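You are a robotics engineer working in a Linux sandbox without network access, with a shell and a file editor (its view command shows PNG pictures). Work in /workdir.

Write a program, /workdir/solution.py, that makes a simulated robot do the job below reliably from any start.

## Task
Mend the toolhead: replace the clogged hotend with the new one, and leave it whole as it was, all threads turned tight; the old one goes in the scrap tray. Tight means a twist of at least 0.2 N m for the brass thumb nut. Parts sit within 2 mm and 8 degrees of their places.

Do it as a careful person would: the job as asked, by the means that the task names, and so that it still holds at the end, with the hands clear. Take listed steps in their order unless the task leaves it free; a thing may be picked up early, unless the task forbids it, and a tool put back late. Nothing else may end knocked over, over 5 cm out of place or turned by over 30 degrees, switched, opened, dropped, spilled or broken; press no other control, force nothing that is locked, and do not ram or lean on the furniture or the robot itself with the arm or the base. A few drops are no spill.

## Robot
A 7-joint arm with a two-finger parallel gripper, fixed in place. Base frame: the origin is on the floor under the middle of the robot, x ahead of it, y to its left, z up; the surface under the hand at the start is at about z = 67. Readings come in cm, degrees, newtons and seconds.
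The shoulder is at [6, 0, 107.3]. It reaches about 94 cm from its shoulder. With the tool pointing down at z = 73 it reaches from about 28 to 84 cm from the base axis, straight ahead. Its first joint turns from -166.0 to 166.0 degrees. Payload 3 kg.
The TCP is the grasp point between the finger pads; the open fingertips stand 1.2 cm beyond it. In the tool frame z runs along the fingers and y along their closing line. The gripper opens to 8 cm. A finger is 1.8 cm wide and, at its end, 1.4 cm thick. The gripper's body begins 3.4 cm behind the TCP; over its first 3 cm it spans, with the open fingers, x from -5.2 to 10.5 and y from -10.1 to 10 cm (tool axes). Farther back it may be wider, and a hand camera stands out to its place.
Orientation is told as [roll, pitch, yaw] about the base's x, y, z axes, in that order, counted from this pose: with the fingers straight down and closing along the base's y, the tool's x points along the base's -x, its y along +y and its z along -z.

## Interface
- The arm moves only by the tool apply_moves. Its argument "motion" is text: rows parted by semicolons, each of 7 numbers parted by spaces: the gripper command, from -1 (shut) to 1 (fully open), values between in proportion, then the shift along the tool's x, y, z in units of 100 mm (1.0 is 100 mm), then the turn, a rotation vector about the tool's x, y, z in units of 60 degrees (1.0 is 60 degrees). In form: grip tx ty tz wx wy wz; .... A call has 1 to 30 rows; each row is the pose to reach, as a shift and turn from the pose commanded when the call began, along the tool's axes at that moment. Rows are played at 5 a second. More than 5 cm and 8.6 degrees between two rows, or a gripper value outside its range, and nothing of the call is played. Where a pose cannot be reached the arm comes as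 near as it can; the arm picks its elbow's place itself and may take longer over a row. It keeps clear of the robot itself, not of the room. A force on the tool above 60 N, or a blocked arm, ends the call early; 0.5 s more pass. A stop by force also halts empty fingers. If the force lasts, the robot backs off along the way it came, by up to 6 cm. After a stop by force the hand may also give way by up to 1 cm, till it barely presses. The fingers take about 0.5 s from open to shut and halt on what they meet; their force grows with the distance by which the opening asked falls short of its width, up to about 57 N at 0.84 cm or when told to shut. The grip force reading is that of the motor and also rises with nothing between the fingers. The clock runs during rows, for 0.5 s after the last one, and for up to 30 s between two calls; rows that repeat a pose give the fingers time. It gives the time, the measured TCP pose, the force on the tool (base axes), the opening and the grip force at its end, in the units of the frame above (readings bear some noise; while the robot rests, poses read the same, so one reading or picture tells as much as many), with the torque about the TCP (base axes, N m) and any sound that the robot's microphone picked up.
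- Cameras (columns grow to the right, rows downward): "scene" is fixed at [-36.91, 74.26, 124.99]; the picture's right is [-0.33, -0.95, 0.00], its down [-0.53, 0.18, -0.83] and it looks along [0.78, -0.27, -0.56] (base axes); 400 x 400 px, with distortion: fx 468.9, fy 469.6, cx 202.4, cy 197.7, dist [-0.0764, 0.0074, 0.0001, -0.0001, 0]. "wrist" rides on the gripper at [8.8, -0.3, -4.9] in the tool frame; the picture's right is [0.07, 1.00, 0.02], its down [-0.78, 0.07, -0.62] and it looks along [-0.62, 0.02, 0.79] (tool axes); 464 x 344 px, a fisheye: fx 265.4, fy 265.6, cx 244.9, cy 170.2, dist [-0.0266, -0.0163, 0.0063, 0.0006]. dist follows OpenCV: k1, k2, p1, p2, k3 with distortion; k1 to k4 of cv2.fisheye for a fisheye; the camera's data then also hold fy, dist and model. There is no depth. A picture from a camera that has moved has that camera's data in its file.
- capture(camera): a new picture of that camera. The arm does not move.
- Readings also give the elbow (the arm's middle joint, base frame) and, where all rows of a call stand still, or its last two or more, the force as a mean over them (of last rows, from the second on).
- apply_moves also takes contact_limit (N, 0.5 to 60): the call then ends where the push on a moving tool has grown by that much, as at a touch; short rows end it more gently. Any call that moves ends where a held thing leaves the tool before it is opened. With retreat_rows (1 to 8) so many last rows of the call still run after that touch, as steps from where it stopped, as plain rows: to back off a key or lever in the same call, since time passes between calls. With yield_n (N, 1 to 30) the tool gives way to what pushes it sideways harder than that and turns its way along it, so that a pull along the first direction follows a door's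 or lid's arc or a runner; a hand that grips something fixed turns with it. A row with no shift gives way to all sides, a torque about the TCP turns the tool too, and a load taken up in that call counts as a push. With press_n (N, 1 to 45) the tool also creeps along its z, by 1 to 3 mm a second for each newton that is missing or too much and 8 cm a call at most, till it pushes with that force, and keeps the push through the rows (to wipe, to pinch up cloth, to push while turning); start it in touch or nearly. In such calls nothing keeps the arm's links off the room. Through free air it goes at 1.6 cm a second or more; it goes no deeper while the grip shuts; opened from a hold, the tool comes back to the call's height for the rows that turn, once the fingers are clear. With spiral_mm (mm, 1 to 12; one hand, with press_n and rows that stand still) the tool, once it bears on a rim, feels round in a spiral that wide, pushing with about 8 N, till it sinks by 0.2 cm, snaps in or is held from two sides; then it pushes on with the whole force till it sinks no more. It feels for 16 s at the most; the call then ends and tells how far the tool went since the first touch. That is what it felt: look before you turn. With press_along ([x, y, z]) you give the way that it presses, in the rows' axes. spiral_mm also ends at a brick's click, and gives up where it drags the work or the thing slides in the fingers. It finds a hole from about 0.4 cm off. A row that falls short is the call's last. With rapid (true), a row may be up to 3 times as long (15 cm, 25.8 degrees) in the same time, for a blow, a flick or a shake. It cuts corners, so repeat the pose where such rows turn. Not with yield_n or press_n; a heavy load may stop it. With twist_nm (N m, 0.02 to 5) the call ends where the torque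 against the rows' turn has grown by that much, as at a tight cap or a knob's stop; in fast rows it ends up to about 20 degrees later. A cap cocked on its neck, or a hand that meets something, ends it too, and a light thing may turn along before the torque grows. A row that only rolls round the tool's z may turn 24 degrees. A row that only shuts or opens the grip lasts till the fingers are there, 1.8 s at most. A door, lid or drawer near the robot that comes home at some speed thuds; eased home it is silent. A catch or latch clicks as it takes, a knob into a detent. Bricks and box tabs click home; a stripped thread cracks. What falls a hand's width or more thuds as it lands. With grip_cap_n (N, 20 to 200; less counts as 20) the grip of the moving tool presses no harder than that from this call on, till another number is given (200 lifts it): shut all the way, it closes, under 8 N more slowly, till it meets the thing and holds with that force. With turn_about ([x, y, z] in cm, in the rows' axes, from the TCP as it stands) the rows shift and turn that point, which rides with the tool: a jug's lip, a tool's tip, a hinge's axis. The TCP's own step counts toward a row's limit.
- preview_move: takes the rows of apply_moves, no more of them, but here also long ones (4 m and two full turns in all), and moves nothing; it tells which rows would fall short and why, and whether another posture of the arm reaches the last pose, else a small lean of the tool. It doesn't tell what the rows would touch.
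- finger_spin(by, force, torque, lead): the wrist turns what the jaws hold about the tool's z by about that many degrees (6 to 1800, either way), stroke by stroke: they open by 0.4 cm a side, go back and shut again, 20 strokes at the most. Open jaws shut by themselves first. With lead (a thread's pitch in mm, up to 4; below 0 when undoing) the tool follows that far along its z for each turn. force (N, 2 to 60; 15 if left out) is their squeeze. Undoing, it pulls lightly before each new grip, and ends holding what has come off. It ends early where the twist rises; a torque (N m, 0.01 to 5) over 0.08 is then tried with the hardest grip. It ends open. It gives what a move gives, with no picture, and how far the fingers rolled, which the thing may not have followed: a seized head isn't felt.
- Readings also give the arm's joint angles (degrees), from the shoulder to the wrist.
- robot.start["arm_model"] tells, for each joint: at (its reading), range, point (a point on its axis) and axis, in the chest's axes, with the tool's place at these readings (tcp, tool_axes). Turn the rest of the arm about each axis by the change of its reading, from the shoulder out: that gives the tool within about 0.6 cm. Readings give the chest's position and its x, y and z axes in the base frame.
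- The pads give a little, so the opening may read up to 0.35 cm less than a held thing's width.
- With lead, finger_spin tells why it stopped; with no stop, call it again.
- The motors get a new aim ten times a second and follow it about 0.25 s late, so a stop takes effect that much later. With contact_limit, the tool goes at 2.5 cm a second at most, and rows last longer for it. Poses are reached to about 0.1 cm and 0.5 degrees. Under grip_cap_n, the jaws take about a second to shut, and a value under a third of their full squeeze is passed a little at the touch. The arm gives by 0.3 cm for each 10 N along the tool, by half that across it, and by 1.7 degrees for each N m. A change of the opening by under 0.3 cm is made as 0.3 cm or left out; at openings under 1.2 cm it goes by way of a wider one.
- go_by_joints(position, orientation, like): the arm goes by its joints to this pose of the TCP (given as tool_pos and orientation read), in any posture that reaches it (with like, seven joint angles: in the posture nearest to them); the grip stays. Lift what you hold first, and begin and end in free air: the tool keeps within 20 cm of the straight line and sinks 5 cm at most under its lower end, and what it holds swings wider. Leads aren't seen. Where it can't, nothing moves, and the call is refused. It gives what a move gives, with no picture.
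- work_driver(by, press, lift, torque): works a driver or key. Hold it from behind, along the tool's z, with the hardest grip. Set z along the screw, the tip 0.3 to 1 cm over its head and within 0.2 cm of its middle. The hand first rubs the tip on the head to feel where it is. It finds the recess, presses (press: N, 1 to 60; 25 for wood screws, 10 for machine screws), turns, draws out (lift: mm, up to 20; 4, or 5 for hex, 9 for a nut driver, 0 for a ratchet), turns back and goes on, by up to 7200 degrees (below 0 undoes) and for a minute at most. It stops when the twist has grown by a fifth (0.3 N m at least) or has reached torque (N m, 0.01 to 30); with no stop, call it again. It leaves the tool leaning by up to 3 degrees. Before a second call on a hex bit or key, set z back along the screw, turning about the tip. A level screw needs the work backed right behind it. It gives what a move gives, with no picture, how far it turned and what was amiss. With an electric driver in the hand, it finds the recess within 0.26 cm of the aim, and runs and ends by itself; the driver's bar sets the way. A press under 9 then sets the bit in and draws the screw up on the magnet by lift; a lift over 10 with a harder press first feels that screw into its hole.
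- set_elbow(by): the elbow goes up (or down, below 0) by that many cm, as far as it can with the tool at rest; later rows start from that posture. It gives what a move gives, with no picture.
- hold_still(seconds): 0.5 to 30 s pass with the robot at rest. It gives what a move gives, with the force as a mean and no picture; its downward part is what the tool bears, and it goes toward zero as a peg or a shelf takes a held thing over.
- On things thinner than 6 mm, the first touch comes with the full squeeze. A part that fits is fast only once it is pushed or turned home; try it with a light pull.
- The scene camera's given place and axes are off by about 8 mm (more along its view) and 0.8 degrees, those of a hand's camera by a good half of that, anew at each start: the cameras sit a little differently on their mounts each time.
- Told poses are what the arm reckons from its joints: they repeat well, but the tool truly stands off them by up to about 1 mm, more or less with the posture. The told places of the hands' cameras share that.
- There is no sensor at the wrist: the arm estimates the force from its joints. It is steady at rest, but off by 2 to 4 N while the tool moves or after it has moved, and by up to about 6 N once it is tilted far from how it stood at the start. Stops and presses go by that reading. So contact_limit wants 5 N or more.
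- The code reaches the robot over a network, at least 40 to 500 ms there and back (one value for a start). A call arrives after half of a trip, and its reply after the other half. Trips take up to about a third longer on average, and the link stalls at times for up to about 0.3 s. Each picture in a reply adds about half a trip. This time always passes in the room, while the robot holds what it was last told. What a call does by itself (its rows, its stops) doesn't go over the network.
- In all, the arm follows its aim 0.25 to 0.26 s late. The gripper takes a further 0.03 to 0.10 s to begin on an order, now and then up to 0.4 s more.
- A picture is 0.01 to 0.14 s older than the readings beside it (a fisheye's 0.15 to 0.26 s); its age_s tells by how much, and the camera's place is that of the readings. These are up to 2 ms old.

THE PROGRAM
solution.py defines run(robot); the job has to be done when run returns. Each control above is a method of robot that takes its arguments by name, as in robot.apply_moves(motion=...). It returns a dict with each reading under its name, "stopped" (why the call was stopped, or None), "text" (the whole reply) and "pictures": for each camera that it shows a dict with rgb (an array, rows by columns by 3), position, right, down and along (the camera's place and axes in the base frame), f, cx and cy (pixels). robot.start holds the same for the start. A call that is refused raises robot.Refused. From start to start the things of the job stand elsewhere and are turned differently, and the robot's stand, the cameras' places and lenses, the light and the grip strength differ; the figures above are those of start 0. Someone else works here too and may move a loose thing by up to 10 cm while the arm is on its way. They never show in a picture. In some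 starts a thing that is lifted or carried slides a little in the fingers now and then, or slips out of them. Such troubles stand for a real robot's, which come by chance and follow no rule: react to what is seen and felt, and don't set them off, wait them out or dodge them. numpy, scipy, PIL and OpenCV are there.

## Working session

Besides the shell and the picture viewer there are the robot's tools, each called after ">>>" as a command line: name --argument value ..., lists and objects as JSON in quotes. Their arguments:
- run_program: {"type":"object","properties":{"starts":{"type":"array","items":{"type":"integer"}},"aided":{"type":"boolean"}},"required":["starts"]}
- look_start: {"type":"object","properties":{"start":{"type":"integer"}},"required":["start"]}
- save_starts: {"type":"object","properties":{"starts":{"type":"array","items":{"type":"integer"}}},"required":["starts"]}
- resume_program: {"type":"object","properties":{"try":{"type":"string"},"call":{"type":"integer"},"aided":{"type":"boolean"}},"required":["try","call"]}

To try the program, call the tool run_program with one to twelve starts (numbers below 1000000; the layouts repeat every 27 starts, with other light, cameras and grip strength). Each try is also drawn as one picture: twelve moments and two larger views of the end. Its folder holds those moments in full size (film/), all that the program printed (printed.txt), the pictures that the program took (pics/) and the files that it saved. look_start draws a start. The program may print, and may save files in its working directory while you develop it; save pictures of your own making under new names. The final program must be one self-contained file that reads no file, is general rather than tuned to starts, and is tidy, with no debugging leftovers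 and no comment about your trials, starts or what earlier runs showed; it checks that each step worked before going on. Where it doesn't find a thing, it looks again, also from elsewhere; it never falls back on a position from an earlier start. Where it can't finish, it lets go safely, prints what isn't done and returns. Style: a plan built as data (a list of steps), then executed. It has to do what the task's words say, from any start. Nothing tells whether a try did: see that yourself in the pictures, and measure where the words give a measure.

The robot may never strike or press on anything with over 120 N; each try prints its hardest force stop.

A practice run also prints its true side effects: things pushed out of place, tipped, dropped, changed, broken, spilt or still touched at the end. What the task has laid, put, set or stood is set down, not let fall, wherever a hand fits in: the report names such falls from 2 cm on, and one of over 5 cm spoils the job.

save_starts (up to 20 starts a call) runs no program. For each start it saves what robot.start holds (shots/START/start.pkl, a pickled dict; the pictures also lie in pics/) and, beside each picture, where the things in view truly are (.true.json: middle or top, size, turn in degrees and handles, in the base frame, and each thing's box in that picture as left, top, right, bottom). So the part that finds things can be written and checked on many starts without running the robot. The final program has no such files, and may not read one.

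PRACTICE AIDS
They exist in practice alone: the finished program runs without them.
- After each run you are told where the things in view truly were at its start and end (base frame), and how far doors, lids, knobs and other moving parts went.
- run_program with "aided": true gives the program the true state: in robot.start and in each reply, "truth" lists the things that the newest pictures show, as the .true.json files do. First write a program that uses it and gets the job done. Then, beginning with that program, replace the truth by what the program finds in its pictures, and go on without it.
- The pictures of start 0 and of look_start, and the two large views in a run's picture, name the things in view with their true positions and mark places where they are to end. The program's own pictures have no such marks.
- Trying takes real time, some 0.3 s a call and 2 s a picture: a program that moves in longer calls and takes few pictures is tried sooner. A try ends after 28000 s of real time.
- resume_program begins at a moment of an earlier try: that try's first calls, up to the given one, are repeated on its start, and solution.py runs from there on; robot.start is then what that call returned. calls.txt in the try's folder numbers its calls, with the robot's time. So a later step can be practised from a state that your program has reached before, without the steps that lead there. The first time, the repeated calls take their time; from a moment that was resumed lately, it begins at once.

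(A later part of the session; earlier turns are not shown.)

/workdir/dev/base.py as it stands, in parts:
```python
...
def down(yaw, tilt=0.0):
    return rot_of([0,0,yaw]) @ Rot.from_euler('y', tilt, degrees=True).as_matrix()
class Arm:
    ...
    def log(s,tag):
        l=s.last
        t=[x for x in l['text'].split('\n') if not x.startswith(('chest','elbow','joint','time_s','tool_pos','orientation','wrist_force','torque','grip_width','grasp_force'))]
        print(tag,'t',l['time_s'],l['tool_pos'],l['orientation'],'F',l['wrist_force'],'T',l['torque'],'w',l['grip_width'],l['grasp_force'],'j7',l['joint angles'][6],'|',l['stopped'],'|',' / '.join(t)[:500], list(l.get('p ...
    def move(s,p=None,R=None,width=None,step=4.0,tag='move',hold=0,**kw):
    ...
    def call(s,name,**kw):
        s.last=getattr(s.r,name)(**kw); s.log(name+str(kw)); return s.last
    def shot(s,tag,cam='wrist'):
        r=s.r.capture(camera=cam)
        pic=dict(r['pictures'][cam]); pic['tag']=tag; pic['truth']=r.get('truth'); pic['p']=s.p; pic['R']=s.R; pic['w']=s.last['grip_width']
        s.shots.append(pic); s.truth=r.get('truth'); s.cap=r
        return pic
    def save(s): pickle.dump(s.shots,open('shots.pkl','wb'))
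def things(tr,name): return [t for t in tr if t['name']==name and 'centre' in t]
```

>>> run_program --starts '[0]' --aided true

```text
start 0: the program ran to its end; ended at 25 s after 29 calls; force stops 0; side effects: none; picture: runs/003_start0/film.png
truly, at the start (base frame, cm): new hotend middle [43.4, 47.6, 68.0], turned 121.0 degrees; fan shroud middle [28.4, 55.4, 71.0], turned -51.0 degrees; brass thumb nut middle [25.7, 58.7, 71.6], turned -51.0 degrees; brass thumb nut middle [31.2, 52.0, 71.6], turned -38.0 degrees; clogged hotend middle [28.4, 55.3, 69.2], turned -51.0 degrees; scrap tray top [18.1, 67.2, 67.4], turned -33.0 degrees; scrap tray middle [18.1, 67.2, 68.4], turned -33.0 degrees
truly, at the end (base frame, cm): new hotend middle [43.4, 47.6, 68.0], turned 121.0 degrees; fan shroud middle [28.4, 55.4, 71.0], turned -51.0 degrees; brass thumb nut middle [25.7, 58.7, 71.6], turned -51.0 degrees; brass thumb nut middle [31.2, 52.0, 71.6], turned -38.0 degrees; clogged hotend middle [28.4, 55.3, 69.2], turned -51.0 degrees; scrap tray top [18.1, 67.2, 67.4], turned -33.0 degrees; scrap tray middle [18.1, 67.2, 68.4], turned -33.0 degrees; toolhead leaflet middle [50.5, 68.0, 80.1], turned -54.0 degrees; levelling wheel middle [11.5, 76.5, 67.9], turned -19.0 degrees; linear bearing middle [0.9, 70.8, 68.1], turned -6.0 degrees; levelling wheel middle [15.5, 85.7, 67.9], turned -97.0 degrees; linear bearing middle [1.4, 75.0, 68.1], turned -6.0 degrees; levelling wheel middle [3.4, 80.8, 67.9], turned -27.0 degrees; bearing rest middle [-2.5, 73.3, 67.4], turned -6.0 degrees
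 the arm can: row 2 (row 2: joint 7 at its end (1 is at the shoulder); short by 0.0 cm and 5.0 degrees) []
move t 17.8 [28.36, 55.4, 75.01] [-0.1, 0.4, -40.2] F [0.1, -0.7, -0.4] T [-0.08, 0.11, -0.12] w 7.99 0.0 j7 -209.1 | None | out of reach, approached as far as the arm can: row 1 (row 1: joint 7 at its end (1 is at the shoulder); short by 0.6 cm and 7.0 degrees) []
move t 18.6 [28.36, 55.4, 75.02] [-0.1, 0.3, -40.2] F [0.0, -0.9, -0.1] T [-0.07, 0.11, -0.11] w 7.99 0.0 j7 -209.0 | None | out of reach, approached as far as the arm can: row 1 (row 1: joint 7 at its end (1 is at the shoulder); short by 0.7 cm and 8.0 degrees) []
move t 19.5 [28.36, 55.4, 75.01] [-0.1, 0.3, -40.2] F [0.1, -0.7, -0.3] T [-0.07, 0.12, -0.12] w 7.99 0.1 j7 -209.0 | None | out of reach, approached as far as the arm can: row 1 (row 1: joint 7 at its end (1 is at the shoulder); short by 0.6 cm and 8.0 degrees) []
move t 20.3 [28.36, 55.4, 75.01] [-0.1, 0.3, -40.2] F [0.0, -0.9, -0.5] T [-0.06, 0.11, -0.12] w 7.99 0.0 j7 -209.0 | None | out of reach, approached as far as the arm can: row 1 (row 1: joint 7 at its end (1 is at the shoulder); short by 1.9 cm and 8.0 degrees) []
move t 21.2 [28.36, 55.4, 75.01] [-0.1, 0.3, -40.2] F [0.1, -0.8, -0.3] T [-0.06, 0.12, -0.12] w 7.99 0.1 j7 -209.0 | None | out of reach, approached as far as the arm can: row 1 (row 1: joint 7 at its end (1 is at the shoulder); short by 2.0 cm and 8.0 degrees) []
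move t 22.1 [28.36, 55.4, 75.01] [-0.1, 0.3, -40.2] F [0.0, -0.6, -0.2] T [-0.08, 0.09, -0.12] w 7.99 0.1 j7 -209.0 | None | out of reach, approached as far as the arm can: row 1 (row 1: joint 7 at its end (1 is at the shoulder); short by 1.9 cm and 8.0 degrees) []
move t 22.9 [28.36, 55.4, 75.01] [-0.1, 0.3, -40.2] F [-0.1, -0.9, -0.3] T [-0.08, 0.1, -0.12] w 7.99 0.1 j7 -209.0 | None | out of reach, approached as far as the arm can: row 1 (row 1: joint 7 at its end (1 is at the shoulder); short by 0.8 cm and 8.0 degrees) []
move t 23.9 [28.36, 55.4, 75.01] [-0.1, 0.3, -40.2] F [0.2, -0.7, -0.1] T [-0.08, 0.12, -0.13] w 7.99 0.0 j7 -209.0 | None | out of reach, approached as far as the arm can: row 1 (row 1: joint 7 at its end (1 is at the shoulder); short by 0.9 cm and 8.0 degrees) []
move t 24.8 [28.36, 55.4, 75.01] [-0.1, 0.3, -40.2] F [0.0, -0.8, -0.2] T [-0.06, 0.1, -0.13] w 7.99 0.0 j7 -209.0 | None | out of reach, approached as far as the arm can: row 1 (row 1: joint 7 at its end (1 is at the shoulder); short by 0.8 cm and 8.0 degrees) []
```

```bash
cd /workdir && ls runs/003_start0 runs/003_start0/pics; cut -c1-420 runs/003_start0/printed.txt | head -14; cat > dev/mont.py <<'E'
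import sys,pickle,numpy as np,cv2
from PIL import Image
def mont(ims,cols,out,scale=1.0):
    ims=[cv2.resize(i,None,fx=scale,fy=scale,interpolation=cv2.INTER_CUBIC if scale>1 else cv2.INTER_AREA) for i in ims]
    h=max(i.shape[0] for i in ims); w=max(i.shape[1] for i in ims)
    rows=-(-len(ims)//cols); M=np.zeros((rows*h,cols*w,3),np.uint8)
    for k,i in enumerate(ims):
        if i.ndim==2: i=np.dstack([i]*3)
        M[(k//cols)*h:(k//cols)*h+i.shape[0],(k%cols)*w:(k%cols)*w+i.shape[1]]=i
    Image.fromarray(M).save(out)
if __name__=='__main__':
    S=pickle.load(open(sys.argv[1]+'/shots.pkl','rb'))
    idx=eval(sys.argv[2]); sc=float(sys.argv[3]); cols=int(sys.argv[4])
    crop=eval(sys.argv[5]) if len(sys.argv)>5 else (0,0,999,999)
    mont([S[i]['rgb'][crop[1]:crop[3],crop[0]:crop[2]] for i in idx],cols,'/tmp/m.png',sc)
    print([(i,S[i]['tag']) for i in idx])
E
python3 dev/mont.py runs/003_start0 "range(6)" 1.6 2
```

```text
runs/003_start0:
calls.txt
film
film.png
pics
printed.txt
shots.pkl
solution.py

runs/003_start0/pics:
000_scene.json
000_scene.png
000_wrist.json
000_wrist.png
002_wrist.json
002_wrist.png
004_wrist.json
004_wrist.png
006_wrist.json
006_wrist.png
009_wrist.json
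009_wrist.png
011_wrist.json
011_wrist.png
013_wrist.json
013_wrist.png
016_wrist.json
016_wrist.png
020_wrist.json
020_wrist.png
024_wrist.json
024_wrist.png
026_wrist.json
026_wrist.png
029_wrist.json
029_wrist.png
031_wrist.json
031_wrist.png
[{'name': 'new hotend', 'centre': [43.4, 47.6, 68.0], 'size': [2.0, 5.8, 2.0], 'yaw': 121.0, 'tilt': 0, 'foot_top_z': [67.0, 69.0]}, {'name': 'fan shroud', 'centre': [28.4, 55.4, 71.0], 'size': [10.8, 3.8, 1.4], 'yaw': -51.0, 'tilt': 0, 'foot_top_z': [70.3, 71.7]}, {'name': 'brass thumb nut', 'centre': [25.7, 58.7, 71.6], 'size': [2.2, 2.2, 1.7], 'yaw': -51.0, 'tilt': 0, 'foot_top_z': [70.7, 72.4]}, {'name': 'brass t
move t 1.6 [26.09, 53.5, 92.99] [-0.3, 0.1, 39.2] F [1.5, 0.8, 0.8] T [0.04, 0.1, 0.09] w 7.99 0.0 j7 31.7 | None |  []
{'stopped': None, 'text': 'taken', 'taken': ''}
move t 2.9 [31.53, 57.94, 87.1] [0.4, 0.0, 38.9] F [-1.1, 2.0, -1.3] T [-0.15, -0.14, 0.08] w 7.99 0.0 j7 28.7 | None |  []
move t 4.2 [28.41, 55.42, 78.9] [0.1, -0.4, 38.9] F [0.2, -1.3, 0.9] T [-0.05, 0.11, 0.16] w 7.99 0.1 j7 30.8 | None |  []
move t 5.3 [28.4, 55.37, 74.6] [-0.2, 0.1, 38.9] F [1.3, 1.4, 0.3] T [0.08, 0.19, 0.09] w 7.99 0.0 j7 31.1 | None |  []
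move t 6.5 [31.53, 57.91, 74.34] [-0.2, 0.2, 38.9] F [-0.1, 3.5, 1.1] T [-0.36, -0.03, 0.02] w 7.99 0.0 j7 29.1 | None |  []
move t 9.6 [28.31, 55.41, 75.07] [0.0, 0.0, 129.3] F [2.6, 0.4, -2.5] T [-0.13, 0.32, -0.01] w 7.99 0.1 j7 -43.4 | None |  []
move t 14.9 [28.48, 55.41, 75.05] [0.2, 0.1, -51.0] F [-0.5, 1.9, -2.0] T [-0.23, 0.0, 0.03] w 7.99 0.0 j7 -205.0 | None |  []
move t 16.8 [28.4, 55.39, 75.02] [-0.1, 0.3, -40.7] F [-0.1, 0.2, 0.2] T [-0.09, 0.11, -0.03] w 7.99 0.1 j7 -209.0 | None | out of reach, approached as far as the arm can: row 2 (row 2: joint 7 at its end (1 is at the shoulder); short by 0.0 cm and 5.0 degrees) []
move t 17.8 [28.36, 55.4, 75.01] [-0.1, 0.4, -40.2] F [0.1, -0.7, -0.4] T [-0.08, 0.11, -0.12] w 7.99 0.0 j7 -209.1 | None | out of reach, approached as far as the arm can: row 1 (row 1: joint 7 at its end (1 is at the shoulder); short by 0.6 cm and 7.0 degrees) []
move t 18.6 [28.36, 55.4, 75.02] [-0.1, 0.3, -40.2] F [0.0, -0.9, -0.1] T [-0.07, 0.11, -0.11] w 7.99 0.0 j7 -209.0 | None | out of reach, approached as far as the arm can: row 1 (row 1: joint 7 at its end (1 is at the shoulder); short by 0.7 cm and 8.0 degrees) []
move t 19.5 [28.36, 55.4, 75.01] [-0.1, 0.3, -40.2] F [0.1, -0.7, -0.3] T [-0.07, 0.12, -0.12] w 7.99 0.1 j7 -209.0 | None | out of reach, approached as far as the arm can: row 1 (row 1: joint 7 at its end (1 is at the shoulder); short by 0.6 cm and 8.0 degrees) []
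move t 20.3 [28.36, 55.4, 75.01] [-0.1, 0.3, -40.2] F [0.0, -0.9, -0.5] T [-0.06, 0.11, -0.12] w 7.99 0.0 j7 -209.0 | None | out of reach, approached as far as the arm can: row 1 (row 1: joint 7 at its end (1 is at the shoulder); short by 1.9 cm and 8.0 degrees) []
[(0, 'leaf'), (1, 'leaf2'), (2, 'h8'), (3, 'h3'), (4, 'h3'), (5, 'h3')]
```

View /tmp/m.png

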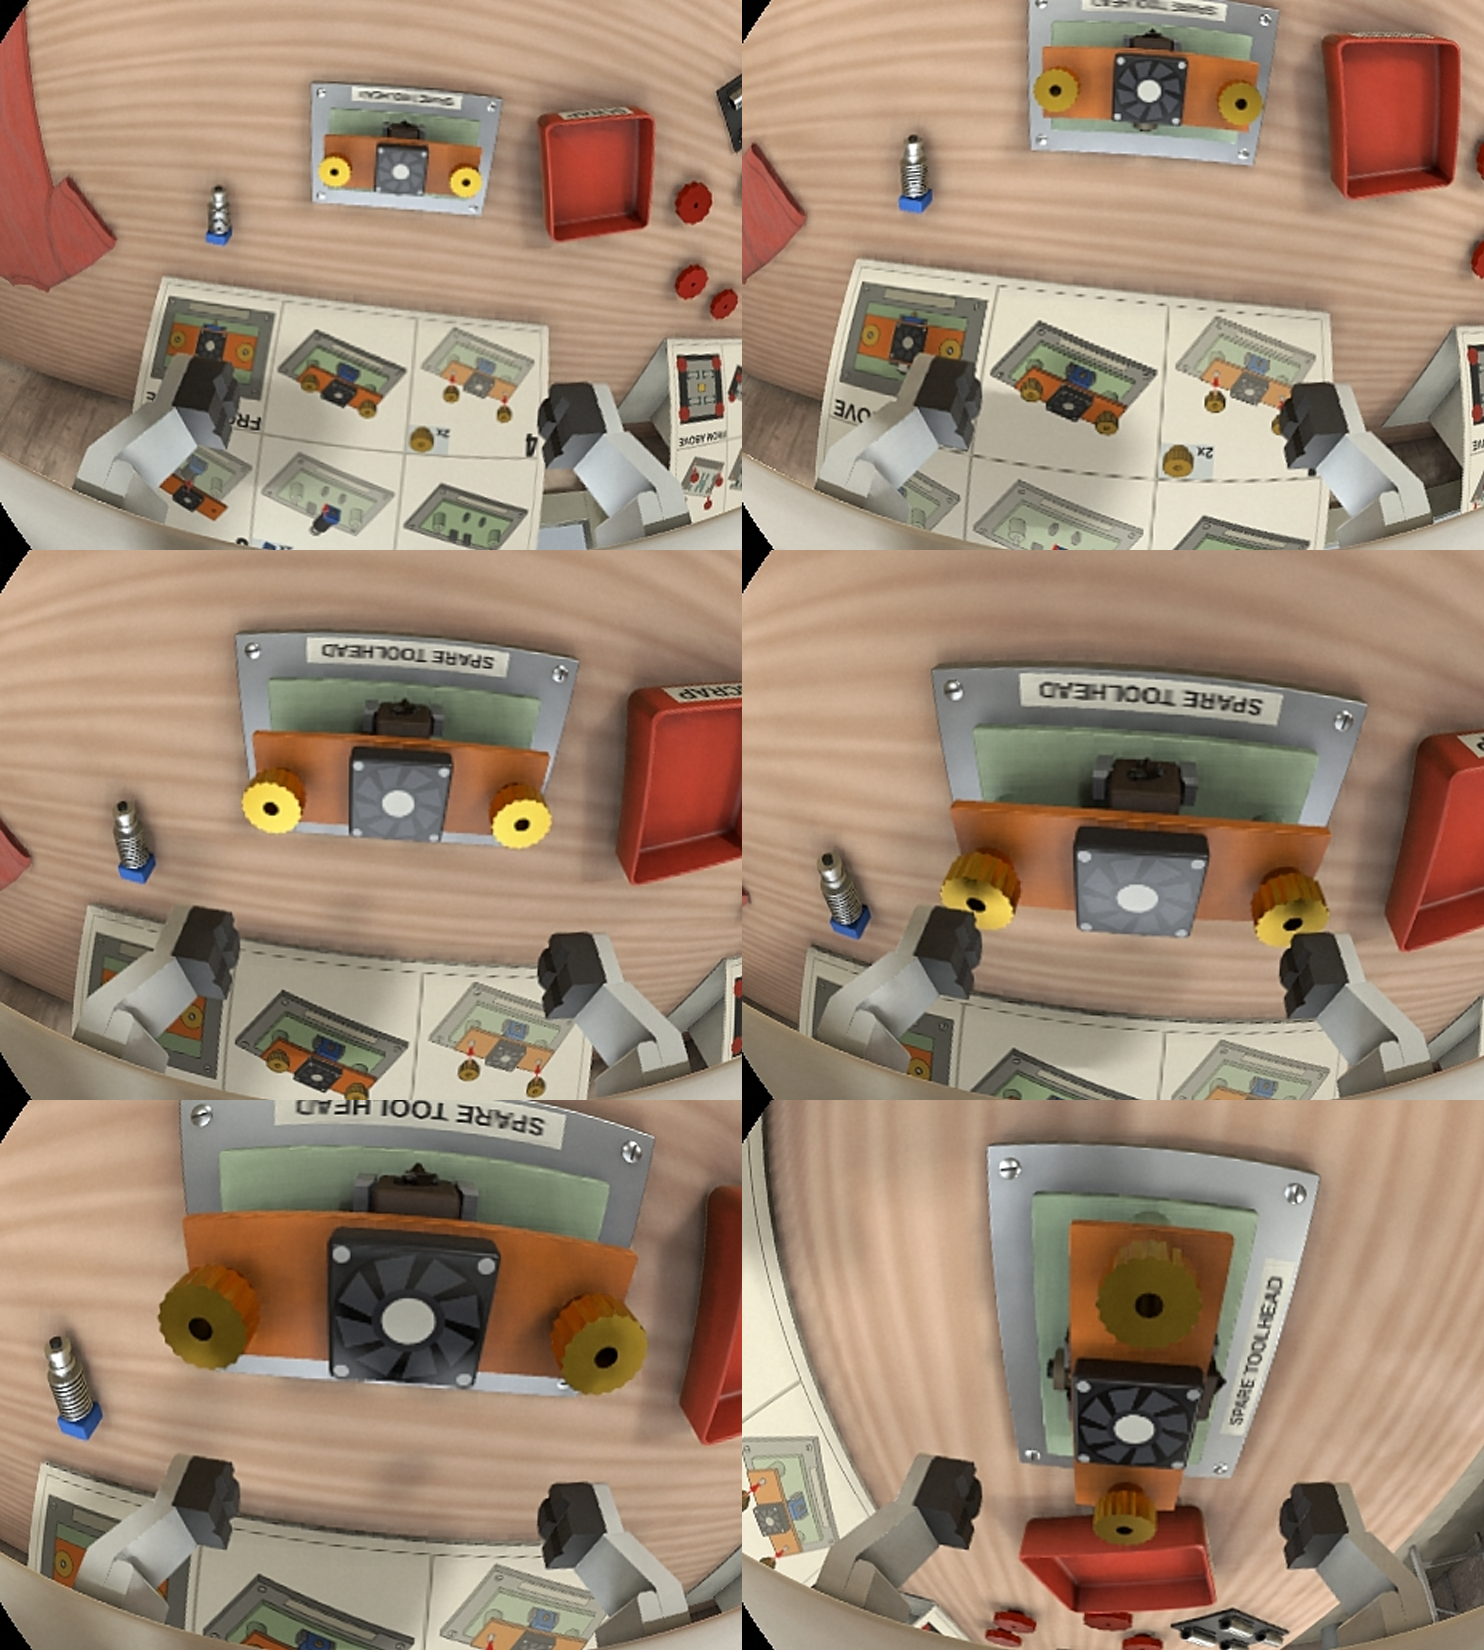

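```bash
cd /workdir && cat dev/base.py > solution.py; cat >> solution.py <<'E'
def run(robot):
    a=Arm(robot)
    tr=robot.start['truth']
    sh=things(tr,'fan shroud')[0]; c=np.array(sh['centre']); yaw=sh['yaw']+90
    ex=np.array([np.cos(np.radians(yaw)),np.sin(np.radians(yaw)),0]); ez=np.array([0,0,1.]); ey=np.cross(ez,ex)
    nuts=things(tr,'brass thumb nut')
    def T(tag):
        a.shot(tag); print('   ',[(t['centre'],t['yaw'],t['tilt'],t['foot_top_z']) for t in things(a.truth,'brass thumb nut')])
    try:
        n=np.array(nuts[0]['centre'])
        a.move(n+ez*8,down(yaw+90),width=3.4)
        a.move(n+ez*3,down(yaw+90)); a.move(n+ez*3,down(yaw+90)); T('a')
        a.move(n+ez*1.45,down(yaw+90),contact_limit=8); a.move(n+ez*1.45,down(yaw+90));T('b')
        a.call('finger_spin',by=-60,force=40,lead=-1.0); T('c')
        a.call('finger_spin',by=-200,force=20,lead=-1.0); T('c')
        a.call('finger_spin',by=-360,force=20,lead=-1.0); T('c')
        a.call('finger_spin',by=-720,force=20,lead=-1.0); T('c')
    finally: a.save()
E
```

```text
(no output)
```

>>> run_program --starts '[0]' --aided true

```text
start 0: the program ran to its end; ended at 131 s after 15 calls; force stops 0; side effects: the hand isn't clear of ph nut0; ph nut0 was turned back after it was tightened; picture: runs/004_start0/film.png
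truly, at the start (base frame, cm): new hotend middle [43.4, 47.6, 68.0], turned 121.0 degrees; fan shroud middle [28.4, 55.4, 71.0], turned -51.0 degrees; brass thumb nut middle [25.7, 58.7, 71.6], turned -51.0 degrees; brass thumb nut middle [31.2, 52.0, 71.6], turned -38.0 degrees; clogged hotend middle [28.4, 55.3, 69.2], turned -51.0 degrees; scrap tray top [18.1, 67.2, 67.4], turned -33.0 degrees; scrap tray middle [18.1, 67.2, 68.4], turned -33.0 degrees
truly, at the end (base frame, cm): new hotend middle [43.4, 47.6, 68.0], turned 121.0 degrees; fan shroud middle [28.4, 55.4, 71.0], turned -51.0 degrees; brass thumb nut middle [25.7, 58.7, 71.9], turned -160.0 degrees; brass thumb nut middle [31.2, 52.0, 71.6], turned -38.0 degrees; clogged hotend middle [28.4, 55.3, 69.2], turned -51.0 degrees; scrap tray top [18.1, 67.2, 67.4], turned -33.0 degrees; scrap tray middle [18.1, 67.2, 68.4], turned -33.0 degrees; levelling wheel middle [11.5, 76.5, 67.9], turned -19.0 degrees; toolhead leaflet middle [50.5, 68.0, 80.1], turned -54.0 degrees; linear bearing middle [0.9, 70.8, 68.1], turned -6.0 degrees; levelling wheel middle [15.5, 85.7, 67.9], turned -97.0 degrees; linear bearing middle [1.4, 75.0, 68.1], turned -6.0 degrees; levelling wheel middle [3.4, 80.8, 67.9], turned -27.0 degrees; bearing rest middle [-2.5, 73.3, 67.4], turned -6.0 degrees; linear bearing middle [-6.4, 71.6, 68.1], turned -6.0 degrees; linear bearing middle [-5.9, 75.8, 68.1], turned -6.0 degrees
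move t 4.1 [25.78, 58.69, 79.63] [0.1, 0.1, 128.9] F [0.3, 0.5, 0.5] T [-0.09, -0.03, 0.04] w 3.38 0.0 j7 -49.7 | None |  []
move t 5.1 [25.59, 58.77, 74.59] [-0.2, 0.0, 128.9] F [1.5, 1.9, 0.8] T [-0.15, 0.13, 0.01] w 3.38 0.0 j7 -48.2 | None |  []
move t 5.9 [25.72, 58.71, 74.6] [-0.2, -0.1, 128.9] F [0.9, 1.5, 0.6] T [-0.25, 0.04, 0.11] w 3.38 0.0 j7 -48.4 | None |  []
    [([25.7, 58.7, 71.6], -51.0, 0, [70.7, 72.4]), ([31.2, 52.0, 71.6], -38.0, 0, [70.8, 72.5])]
move t 7.2 [25.71, 58.63, 73.05] [0.2, 0.2, 129.4] F [0.0, 0.8, 0.2] T [-0.13, 0.09, 0.15] w 3.38 0.1 j7 -48.6 | None |  []
move t 8.0 [25.74, 58.7, 73.07] [0.1, -0.5, 128.9] F [-1.5, 0.4, 0.0] T [0.03, -0.03, -0.04] w 3.38 0.1 j7 -48.6 | None |  []
    [([25.7, 58.7, 71.6], -51.0, 0, [70.7, 72.4]), ([31.2, 52.0, 71.6], -38.0, 0, [70.8, 72.5])]
finger_spin{'by': -60, 'force': 40, 'lead': -1.0} t 14.6 [25.83, 58.78, 73.1] [0.0, -0.2, -171.2] F [0.6, 1.2, -0.3] T [-0.1, 0.06, -0.11] w 3.24 0.0 j7 -95.3 | None | mean force: [0.81, 1.1, -0.2] / fingers rolled: -60.0 / strokes: 1 []
    [([25.7, 58.7, 71.6], 9.0, 0, [70.7, 72.4]), ([31.2, 52.0, 71.6], -38.0, 0, [70.8, 72.5])]
finger_spin{'by': -200, 'force': 20, 'lead': -1.0} t 37.4 [25.73, 58.78, 73.18] [-0.4, -0.3, -150.4] F [-0.2, -0.3, -2.0] T [0.02, -0.14, 0.01] w 3.29 0.0 j7 -112.0 | None | mean force: [-0.35, -0.44, -2.17] / fingers rolled: -200.0 / strokes: 3 []
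    [([25.7, 58.7, 71.6], -150.0, 0, [70.8, 72.4]), ([31.2, 52.0, 71.6], -38.0, 0, [70.8, 72.5])]
finger_spin{'by': -360, 'force': 20, 'lead': -1.0} t 70.8 [25.73, 58.77, 73.3] [-0.4, -0.3, -149.5] F [-0.2, 1.5, -0.5] T [-0.14, 0.1, -0.14] w 3.29 0.1 j7 -111.2 | None | mean force: [-0.06, 1.44, -0.54] / fingers rolled: -360.0 / strokes: 4 []
    [([25.7, 58.7, 71.7], -151.0, 0, [70.9, 72.5]), ([31.2, 52.0, 71.6], -38.0, 0, [70.8, 72.5])]
finger_spin{'by': -720, 'force': 20, 'lead': -1.0} t 131.1 [25.76, 58.78, 73.51] [-0.4, -0.7, -148.4] F [-0.2, -1.2, 0.5] T [0.11, -0.09, -0.09] w 3.36 0.0 j7 -111.7 | None | mean force: [-0.2, -1.2, 0.45] / fingers rolled: -720.0 / strokes: 6 []
    [([25.7, 58.7, 71.9], -160.0, 0, [71.0, 72.7]), ([31.2, 52.0, 71.6], -38.0, 0, [70.8, 72.5])]
```

```bash
cd /workdir; cat runs/004_start0/calls.txt | cut -c1-150; python3 dev/mont.py runs/004_start0 "[0,1,2,5]" 1.5 2;  cat dev/base.py > solution.py; cat >> solution.py <<'E'
def run(robot):
    a=Arm(robot)
    def T(tag):
        a.shot(tag); print('   ',[(t['centre'],t['yaw'],t['tilt'],t['foot_top_z']) for t in things(a.truth,'brass thumb nut')])
    try:
        for i in range(6):
            a.call('finger_spin',by=-360,force=20,lead=-0.8); T('c')
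            if a.last['grasp_force']>5: break
        print({k:v for k,v in a.last.items() if k not in('pictures','truth')})
        a.move(a.p+[0,0,3],contact_limit=8,width=1.8); T('up')
    finally: a.save()
E
```

```text
1 4.1 s apply_moves
2 5.1 s apply_moves
3 5.9 s apply_moves
4 6.0 s capture
5 7.2 s apply_moves
6 8.0 s apply_moves
7 8.1 s capture
8 14.6 s finger_spin
9 14.7 s capture
10 37.4 s finger_spin
11 37.5 s capture
12 70.8 s finger_spin
13 70.9 s capture
14 131.1 s finger_spin
15 131.2 s capture
[(0, 'a'), (1, 'b'), (2, 'c'), (5, 'c')]
```

View /tmp/m.png

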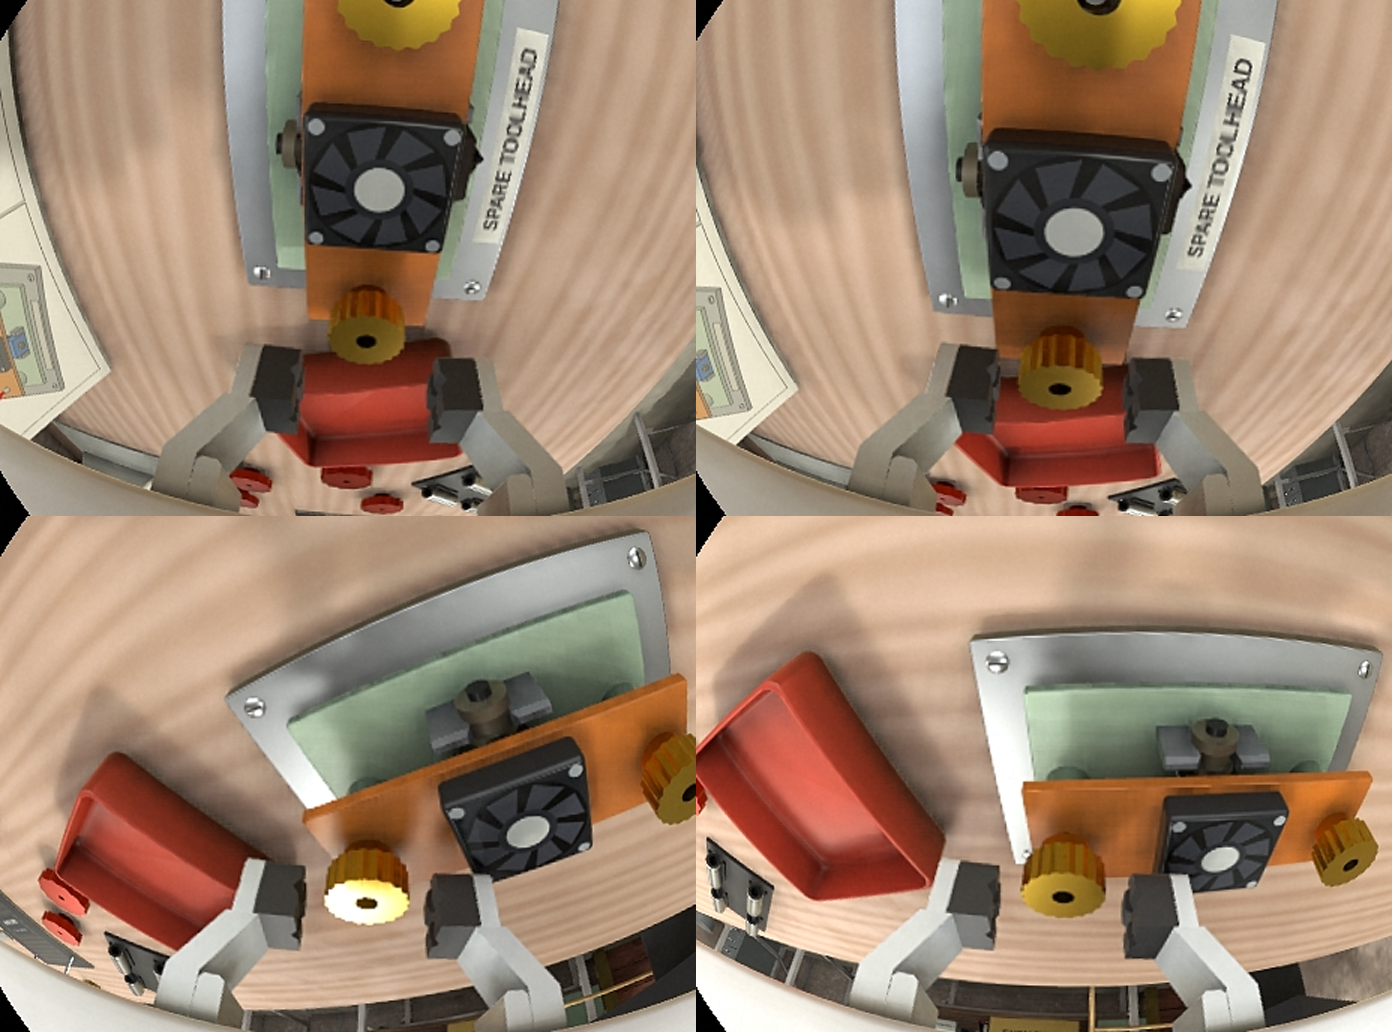

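>>> resume_program --try "004_start0" --call 14 --aided true

```text
start 0: the program ran to its end; ended at 249 s after 10 calls; force stops 0; side effects: ph nut0 is still touched; picture: runs/005_start0/film.png
truly, at the start (base frame, cm): new hotend middle [43.4, 47.6, 68.0], turned 121.0 degrees; fan shroud middle [28.4, 55.4, 71.0], turned -51.0 degrees; brass thumb nut middle [25.7, 58.7, 71.6], turned -51.0 degrees; brass thumb nut middle [31.2, 52.0, 71.6], turned -38.0 degrees; clogged hotend middle [28.4, 55.3, 69.2], turned -51.0 degrees; scrap tray top [18.1, 67.2, 67.4], turned -33.0 degrees; scrap tray middle [18.1, 67.2, 68.4], turned -33.0 degrees
truly, at the end (base frame, cm): new hotend middle [43.4, 47.6, 68.0], turned 121.0 degrees; fan shroud middle [28.4, 55.4, 71.0], turned -51.0 degrees; brass thumb nut middle [25.7, 58.7, 75.7], turned 99.0 degrees; brass thumb nut middle [31.2, 52.0, 71.6], turned -38.0 degrees; clogged hotend middle [28.4, 55.3, 69.2], turned -51.0 degrees; scrap tray top [18.1, 67.2, 67.4], turned -33.0 degrees; scrap tray middle [18.1, 67.2, 68.4], turned -33.0 degrees; levelling wheel middle [11.5, 76.5, 67.9], turned -19.0 degrees; toolhead leaflet middle [50.5, 68.0, 80.1], turned -54.0 degrees; linear bearing middle [0.9, 70.8, 68.1], turned -6.0 degrees; levelling wheel middle [15.5, 85.7, 67.9], turned -97.0 degrees; linear bearing middle [1.4, 75.0, 68.1], turned -6.0 degrees; levelling wheel middle [3.4, 80.8, 67.9], turned -27.0 degrees; bearing rest middle [-2.5, 73.3, 67.4], turned -6.0 degrees
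] w 3.24 0.0 j7 -112.0 | None | mean force: [1.56, -0.34, 0.07] / fingers rolled: -360.0 / strokes: 3 []
    [([25.7, 58.7, 72.0], -163.0, 0, [71.1, 72.8]), ([31.2, 52.0, 71.6], -38.0, 0, [70.8, 72.5])]
finger_spin{'by': -360, 'force': 20, 'lead': -0.8} t 196.2 [25.71, 58.79, 73.74] [0.3, -1.2, -147.2] F [-0.2, 0.5, -0.9] T [-0.03, -0.01, 0.15] w 3.24 0.1 j7 -112.7 | None | mean force: [-0.29, 0.26, -0.94] / fingers rolled: -360.0 / strokes: 3 []
    [([25.7, 58.7, 72.0], -163.0, 0, [71.2, 72.9]), ([31.2, 52.0, 71.6], -38.0, 0, [70.8, 72.5])]
finger_spin{'by': -360, 'force': 20, 'lead': -0.8} t 228.8 [25.83, 58.88, 73.85] [0.6, -1.2, -146.8] F [0.9, -0.7, 0.2] T [0.13, 0.25, -0.11] w 3.24 0.0 j7 -113.2 | None | mean force: [0.67, -0.76, 0.12] / fingers rolled: -360.0 / strokes: 3 []
    [([25.7, 58.7, 72.1], -162.0, 0, [71.3, 73.0]), ([31.2, 52.0, 71.6], -38.0, 0, [70.8, 72.5])]
finger_spin{'by': -360, 'force': 20, 'lead': -0.8} t 247.3 [25.81, 58.87, 74.46] [-1.1, -0.9, -65.9] F [-0.2, 0.5, -1.2] T [0.04, 0.02, -0.04] w 2.04 17.0 j7 -189.0 | it has come off its thread and is still held | fingers rolled: -260.0 / strokes: 2 / stopped: it has come off its thread and is still held []
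    [([25.7, 58.7, 72.7], 99.0, 1, [71.8, 73.5]), ([31.2, 52.0, 71.6], -38.0, 0, [70.8, 72.5])]
{'stopped': 'it has come off its thread and is still held', 'text': 'time_s: 247.3\ntool_pos: [25.81, 58.87, 74.46]\norientation: [-1.1, -0.9, -65.9]\nwrist_force: [-0.2, 0.5, -1.2]\ntorque: [0.04, 0.02, -0.04]\ngrip_width: 2.04\ngrasp_force: 17.0\njoint angles: [27.2, 59.6, 47.4, 102.9, -58.9, 48.1, -189.0]\nelbow: [30.0, 19.09, 118.5]\nchest position: [-0.01, -0.01, 107.28]\nchest axes: [[1.0, 0.0, 0.0], [0.0, 1.0, 0.0], [0.0, 0.0, 1.0]]\nfingers rolled: -260.0\nstrokes: 2\nstopped: it has come off its thread and is still held', 'time_s': 247.3, 'tool_pos': [25.81, 58.87, 74.46], 'orientation': [-1.1, -0.9, -65.9], 'wrist_force': [-0.2, 0.5, -1.2], 'torque': [0.04, 0.02, -0.04], 'grip_width': 2.04, 'grasp_force': 17.0, 'joint angles': [27.2, 59.6, 47.4, 102.9, -58.9, 48.1, -189.0], 'elbow': [30.0, 19.09, 118.5], 'chest position': [-0.01, -0.01, 107.28], 'chest axes': [[1.0, 0.0, 0.0], [0.0, 1.0, 0.0], [0.0, 0.0, 1.0]], 'fingers rolled': -260.0, 'strokes': 2}
move t 249.2 [25.77, 58.83, 77.47] [-1.1, -0.9, -65.9] F [0.0, 1.0, -0.5] T [-0.11, 0.13, -0.16] w 2.04 17.6 j7 -189.8 | None |  []
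    [([25.7, 58.7, 75.7], 99.0, 1, [74.9, 76.6]), ([31.2, 52.0, 71.6], -38.0, 0, [70.8, 72.5])]
```

```bash
ls /workdir/runs
```

```text
003_start0
004_start0
005_start0
```

```bash
cd /workdir && tail -4 runs/005_start0/calls.txt;  cat dev/base.py > solution.py; cat >> solution.py <<'E'
import time
def turn_to(a,p,y0,y1,**kw):
    n=int(np.ceil(abs(y1-y0)/120)) or 1
    for i in range(1,n+1): a.move(p,down(y0+(y1-y0)*i/n),**kw)
def rows(a,rs,tag,**kw):
    a.last=a.r.apply_moves(motion=';'.join(f'{w/4-1:.4f} 0 0 {z/10:.5f} 0 0 {t/60:.5f}' for w,z,t in rs),**kw); a.grip=rs[-1][0]/4-1; a.log(tag)
def run(robot):
    a=Arm(robot)
    def T(tag):
        a.shot(tag); print('   ',[(t['centre'],t['yaw'],t['tilt'],t['foot_top_z']) for t in things(a.truth,'brass thumb nut')], time.time()%10000)
    c=np.array([28.4,55.4,71.0]); yaw=39
    ex=np.array([np.cos(np.radians(yaw)),np.sin(np.radians(yaw)),0]); ez=np.array([0,0,1.]); ey=np.cross(ez,ex)
    try:
        turn_to(a,a.p,294,39); T('held')
        a.move(a.p-ez*1.0); T('held')
        q=c-ex*10+ey*4
        a.move([q[0],q[1],76.5]); a.move([q[0],q[1],70.3]); a.move([q[0],q[1],69],contact_limit=6,step=0.2); T('down')
        a.move(width=3.4); a.move(a.p+ez*3); T('left'); a.move(a.p+ez*5)
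        n=np.array([31.2,52.0,71.6])
        a.move(n+ez*3,down(yaw-60)); a.move(n+ez*3,down(yaw-60)); 
        a.move(n+ez*1.45,contact_limit=8); a.move(n+ez*1.45,down(yaw-60));T('b')
        for k in range(16):
            rows(a,[(1.0 if k==0 else 1.8,0,0)]+[(1.0 if k==0 else 1.8,-0.08*i*24/360,-23.9*i) for i in range(1,10)],'turn')
            if k>=9:
                rows(a,[(1.8,-0.3,0)]*3,'pull')
                if a.last['wrist_force'][2]>-4: T('off'); break
                rows(a,[(1.8,0.3,0)],'unpull')
            rows(a,[(2.9,0,0)]+[(2.9,0,23.9*i) for i in range(1,10)],'back')
            if k%3==0: T('c')
    finally: a.save()
E
```

```text
21 247.3 s finger_spin
22 247.4 s capture
23 249.2 s apply_moves
24 249.3 s capture
```

>>> resume_program --try "005_start0" --call 23 --aided true

```text
start 0: the program ran to its end; ended at 326 s after 43 calls; force stops 0; side effects: ph nut1 is still touched; picture: runs/006_start0/film.png
truly, at the start (base frame, cm): new hotend middle [43.4, 47.6, 68.0], turned 121.0 degrees; fan shroud middle [28.4, 55.4, 71.0], turned -51.0 degrees; brass thumb nut middle [25.7, 58.7, 71.6], turned -51.0 degrees; brass thumb nut middle [31.2, 52.0, 71.6], turned -38.0 degrees; clogged hotend middle [28.4, 55.3, 69.2], turned -51.0 degrees; scrap tray top [18.1, 67.2, 67.4], turned -33.0 degrees; scrap tray middle [18.1, 67.2, 68.4], turned -33.0 degrees
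truly, at the end (base frame, cm): new hotend middle [43.4, 47.6, 68.0], turned 121.0 degrees; fan shroud middle [28.4, 55.4, 71.0], turned -51.0 degrees; brass thumb nut middle [25.7, 58.7, 72.1], turned 99.0 degrees; brass thumb nut middle [31.1, 52.0, 72.4], turned -90.0 degrees; clogged hotend middle [28.4, 55.3, 69.2], turned -51.0 degrees; scrap tray top [18.1, 67.2, 67.4], turned -33.0 degrees; scrap tray middle [18.1, 67.2, 68.4], turned -33.0 degrees; toolhead leaflet middle [50.5, 68.0, 80.1], turned -54.0 degrees; levelling wheel middle [11.5, 76.5, 67.9], turned -19.0 degrees; linear bearing middle [0.9, 70.8, 68.1], turned -6.0 degrees; levelling wheel middle [15.5, 85.7, 67.9], turned -97.0 degrees; linear bearing middle [1.4, 75.0, 68.1], turned -6.0 degrees; bearing rest middle [-2.5, 73.3, 67.4], turned -6.0 degrees; levelling wheel middle [3.4, 80.8, 67.9], turned -27.0 degrees; linear bearing middle [-6.4, 71.6, 68.1], turned -6.0 degrees; linear bearing middle [-5.9, 75.8, 68.1], turned -6.0 degrees
6] F [-0.5, -1.8, 0.4] T [0.09, 0.04, 0.0] w 2.88 0.1 j7 83.5 | None |  []
turn t 285.0 [31.29, 52.06, 73.2] [-0.1, 0.1, -165.6] F [3.1, -1.7, -0.7] T [-0.01, 0.06, 0.02] w 2.06 17.1 j7 -97.0 | None |  []
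back t 287.8 [31.26, 52.05, 73.2] [0.3, 0.1, -21.2] F [-1.3, 0.6, -0.6] T [-0.12, -0.04, -0.06] w 2.88 0.0 j7 83.3 | None |  []
turn t 290.6 [31.28, 52.06, 73.24] [-0.1, 0.3, -165.6] F [2.8, -0.7, -2.5] T [-0.17, -0.1, -0.04] w 2.06 17.1 j7 -96.8 | None |  []
back t 293.4 [31.22, 52.03, 73.24] [0.3, -0.3, -21.4] F [-0.3, 1.2, -1.2] T [0.07, 0.02, 0.04] w 2.88 0.1 j7 84.2 | None |  []
    [([25.7, 58.7, 72.1], 99.0, 0, [71.3, 73.0]), ([31.2, 52.0, 71.8], 90.0, 0, [71.0, 72.7])] 3921.3516340255737
turn t 296.3 [31.29, 52.05, 73.32] [-0.1, 0.2, -165.7] F [2.7, -0.1, -0.3] T [-0.29, 0.08, -0.04] w 2.06 17.3 j7 -96.7 | None |  []
back t 298.9 [31.21, 52.06, 73.28] [0.3, 0.1, -21.5] F [1.0, 0.1, -1.5] T [0.17, 0.35, 0.03] w 2.88 0.0 j7 84.0 | None |  []
turn t 301.8 [31.3, 52.07, 73.32] [0.0, 0.4, -165.9] F [3.3, 0.4, -0.7] T [0.09, 0.06, -0.06] w 2.06 16.9 j7 -96.2 | None |  []
back t 305.0 [31.24, 52.01, 73.31] [0.2, -0.1, -21.8] F [0.2, -2.0, 0.2] T [0.2, 0.14, -0.02] w 2.88 0.1 j7 84.6 | None |  []
turn t 307.8 [31.29, 52.06, 73.36] [0.1, 0.5, -165.7] F [4.0, -2.9, -0.1] T [0.3, 0.34, 0.04] w 2.06 17.1 j7 -96.2 | None |  []
back t 310.6 [31.15, 52.04, 73.38] [0.3, 0.0, -21.4] F [0.2, 0.0, -1.1] T [0.04, 0.12, -0.02] w 2.88 0.0 j7 84.5 | None |  []
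    [([25.7, 58.7, 72.1], 99.0, 0, [71.3, 73.0]), ([31.2, 52.0, 72.0], 1.0, 0, [71.2, 72.8])] 3936.4583089351654
turn t 313.6 [31.27, 52.05, 73.44] [0.0, 0.2, -165.7] F [2.1, -0.4, -2.1] T [-0.14, 0.07, -0.22] w 2.06 16.7 j7 -96.6 | None |  []
back t 316.4 [31.26, 52.04, 73.46] [0.2, -0.1, -21.5] F [0.5, -0.1, 1.6] T [0.1, 0.02, -0.1] w 2.88 0.1 j7 84.6 | None |  []
turn t 319.2 [31.28, 52.06, 73.51] [0.1, 0.4, -165.5] F [3.0, -2.7, -2.0] T [0.14, 0.08, 0.08] w 2.06 17.4 j7 -96.5 | None |  []
back t 322.0 [31.23, 52.08, 73.5] [0.2, 0.0, -21.2] F [-0.4, 0.6, 0.1] T [0.06, 0.05, 0.15] w 2.88 0.1 j7 84.5 | None |  []
turn t 324.8 [31.27, 52.08, 73.55] [-0.1, 0.4, -165.5] F [3.0, -0.1, -0.2] T [0.22, 0.19, 0.04] w 2.06 17.1 j7 -96.5 | None |  []
pull t 325.9 [31.14, 52.09, 73.78] [-0.1, 0.2, -166.0] F [1.0, -0.6, -0.9] T [0.23, 0.13, -0.08] w 2.06 16.6 j7 -96.3 | None | mean force: [1.33, -0.23, -0.73] []
    [([25.7, 58.7, 72.1], 99.0, 0, [71.3, 73.0]), ([31.1, 52.0, 72.4], -90.0, 0, [71.6, 73.2])] 3950.543165206909
```

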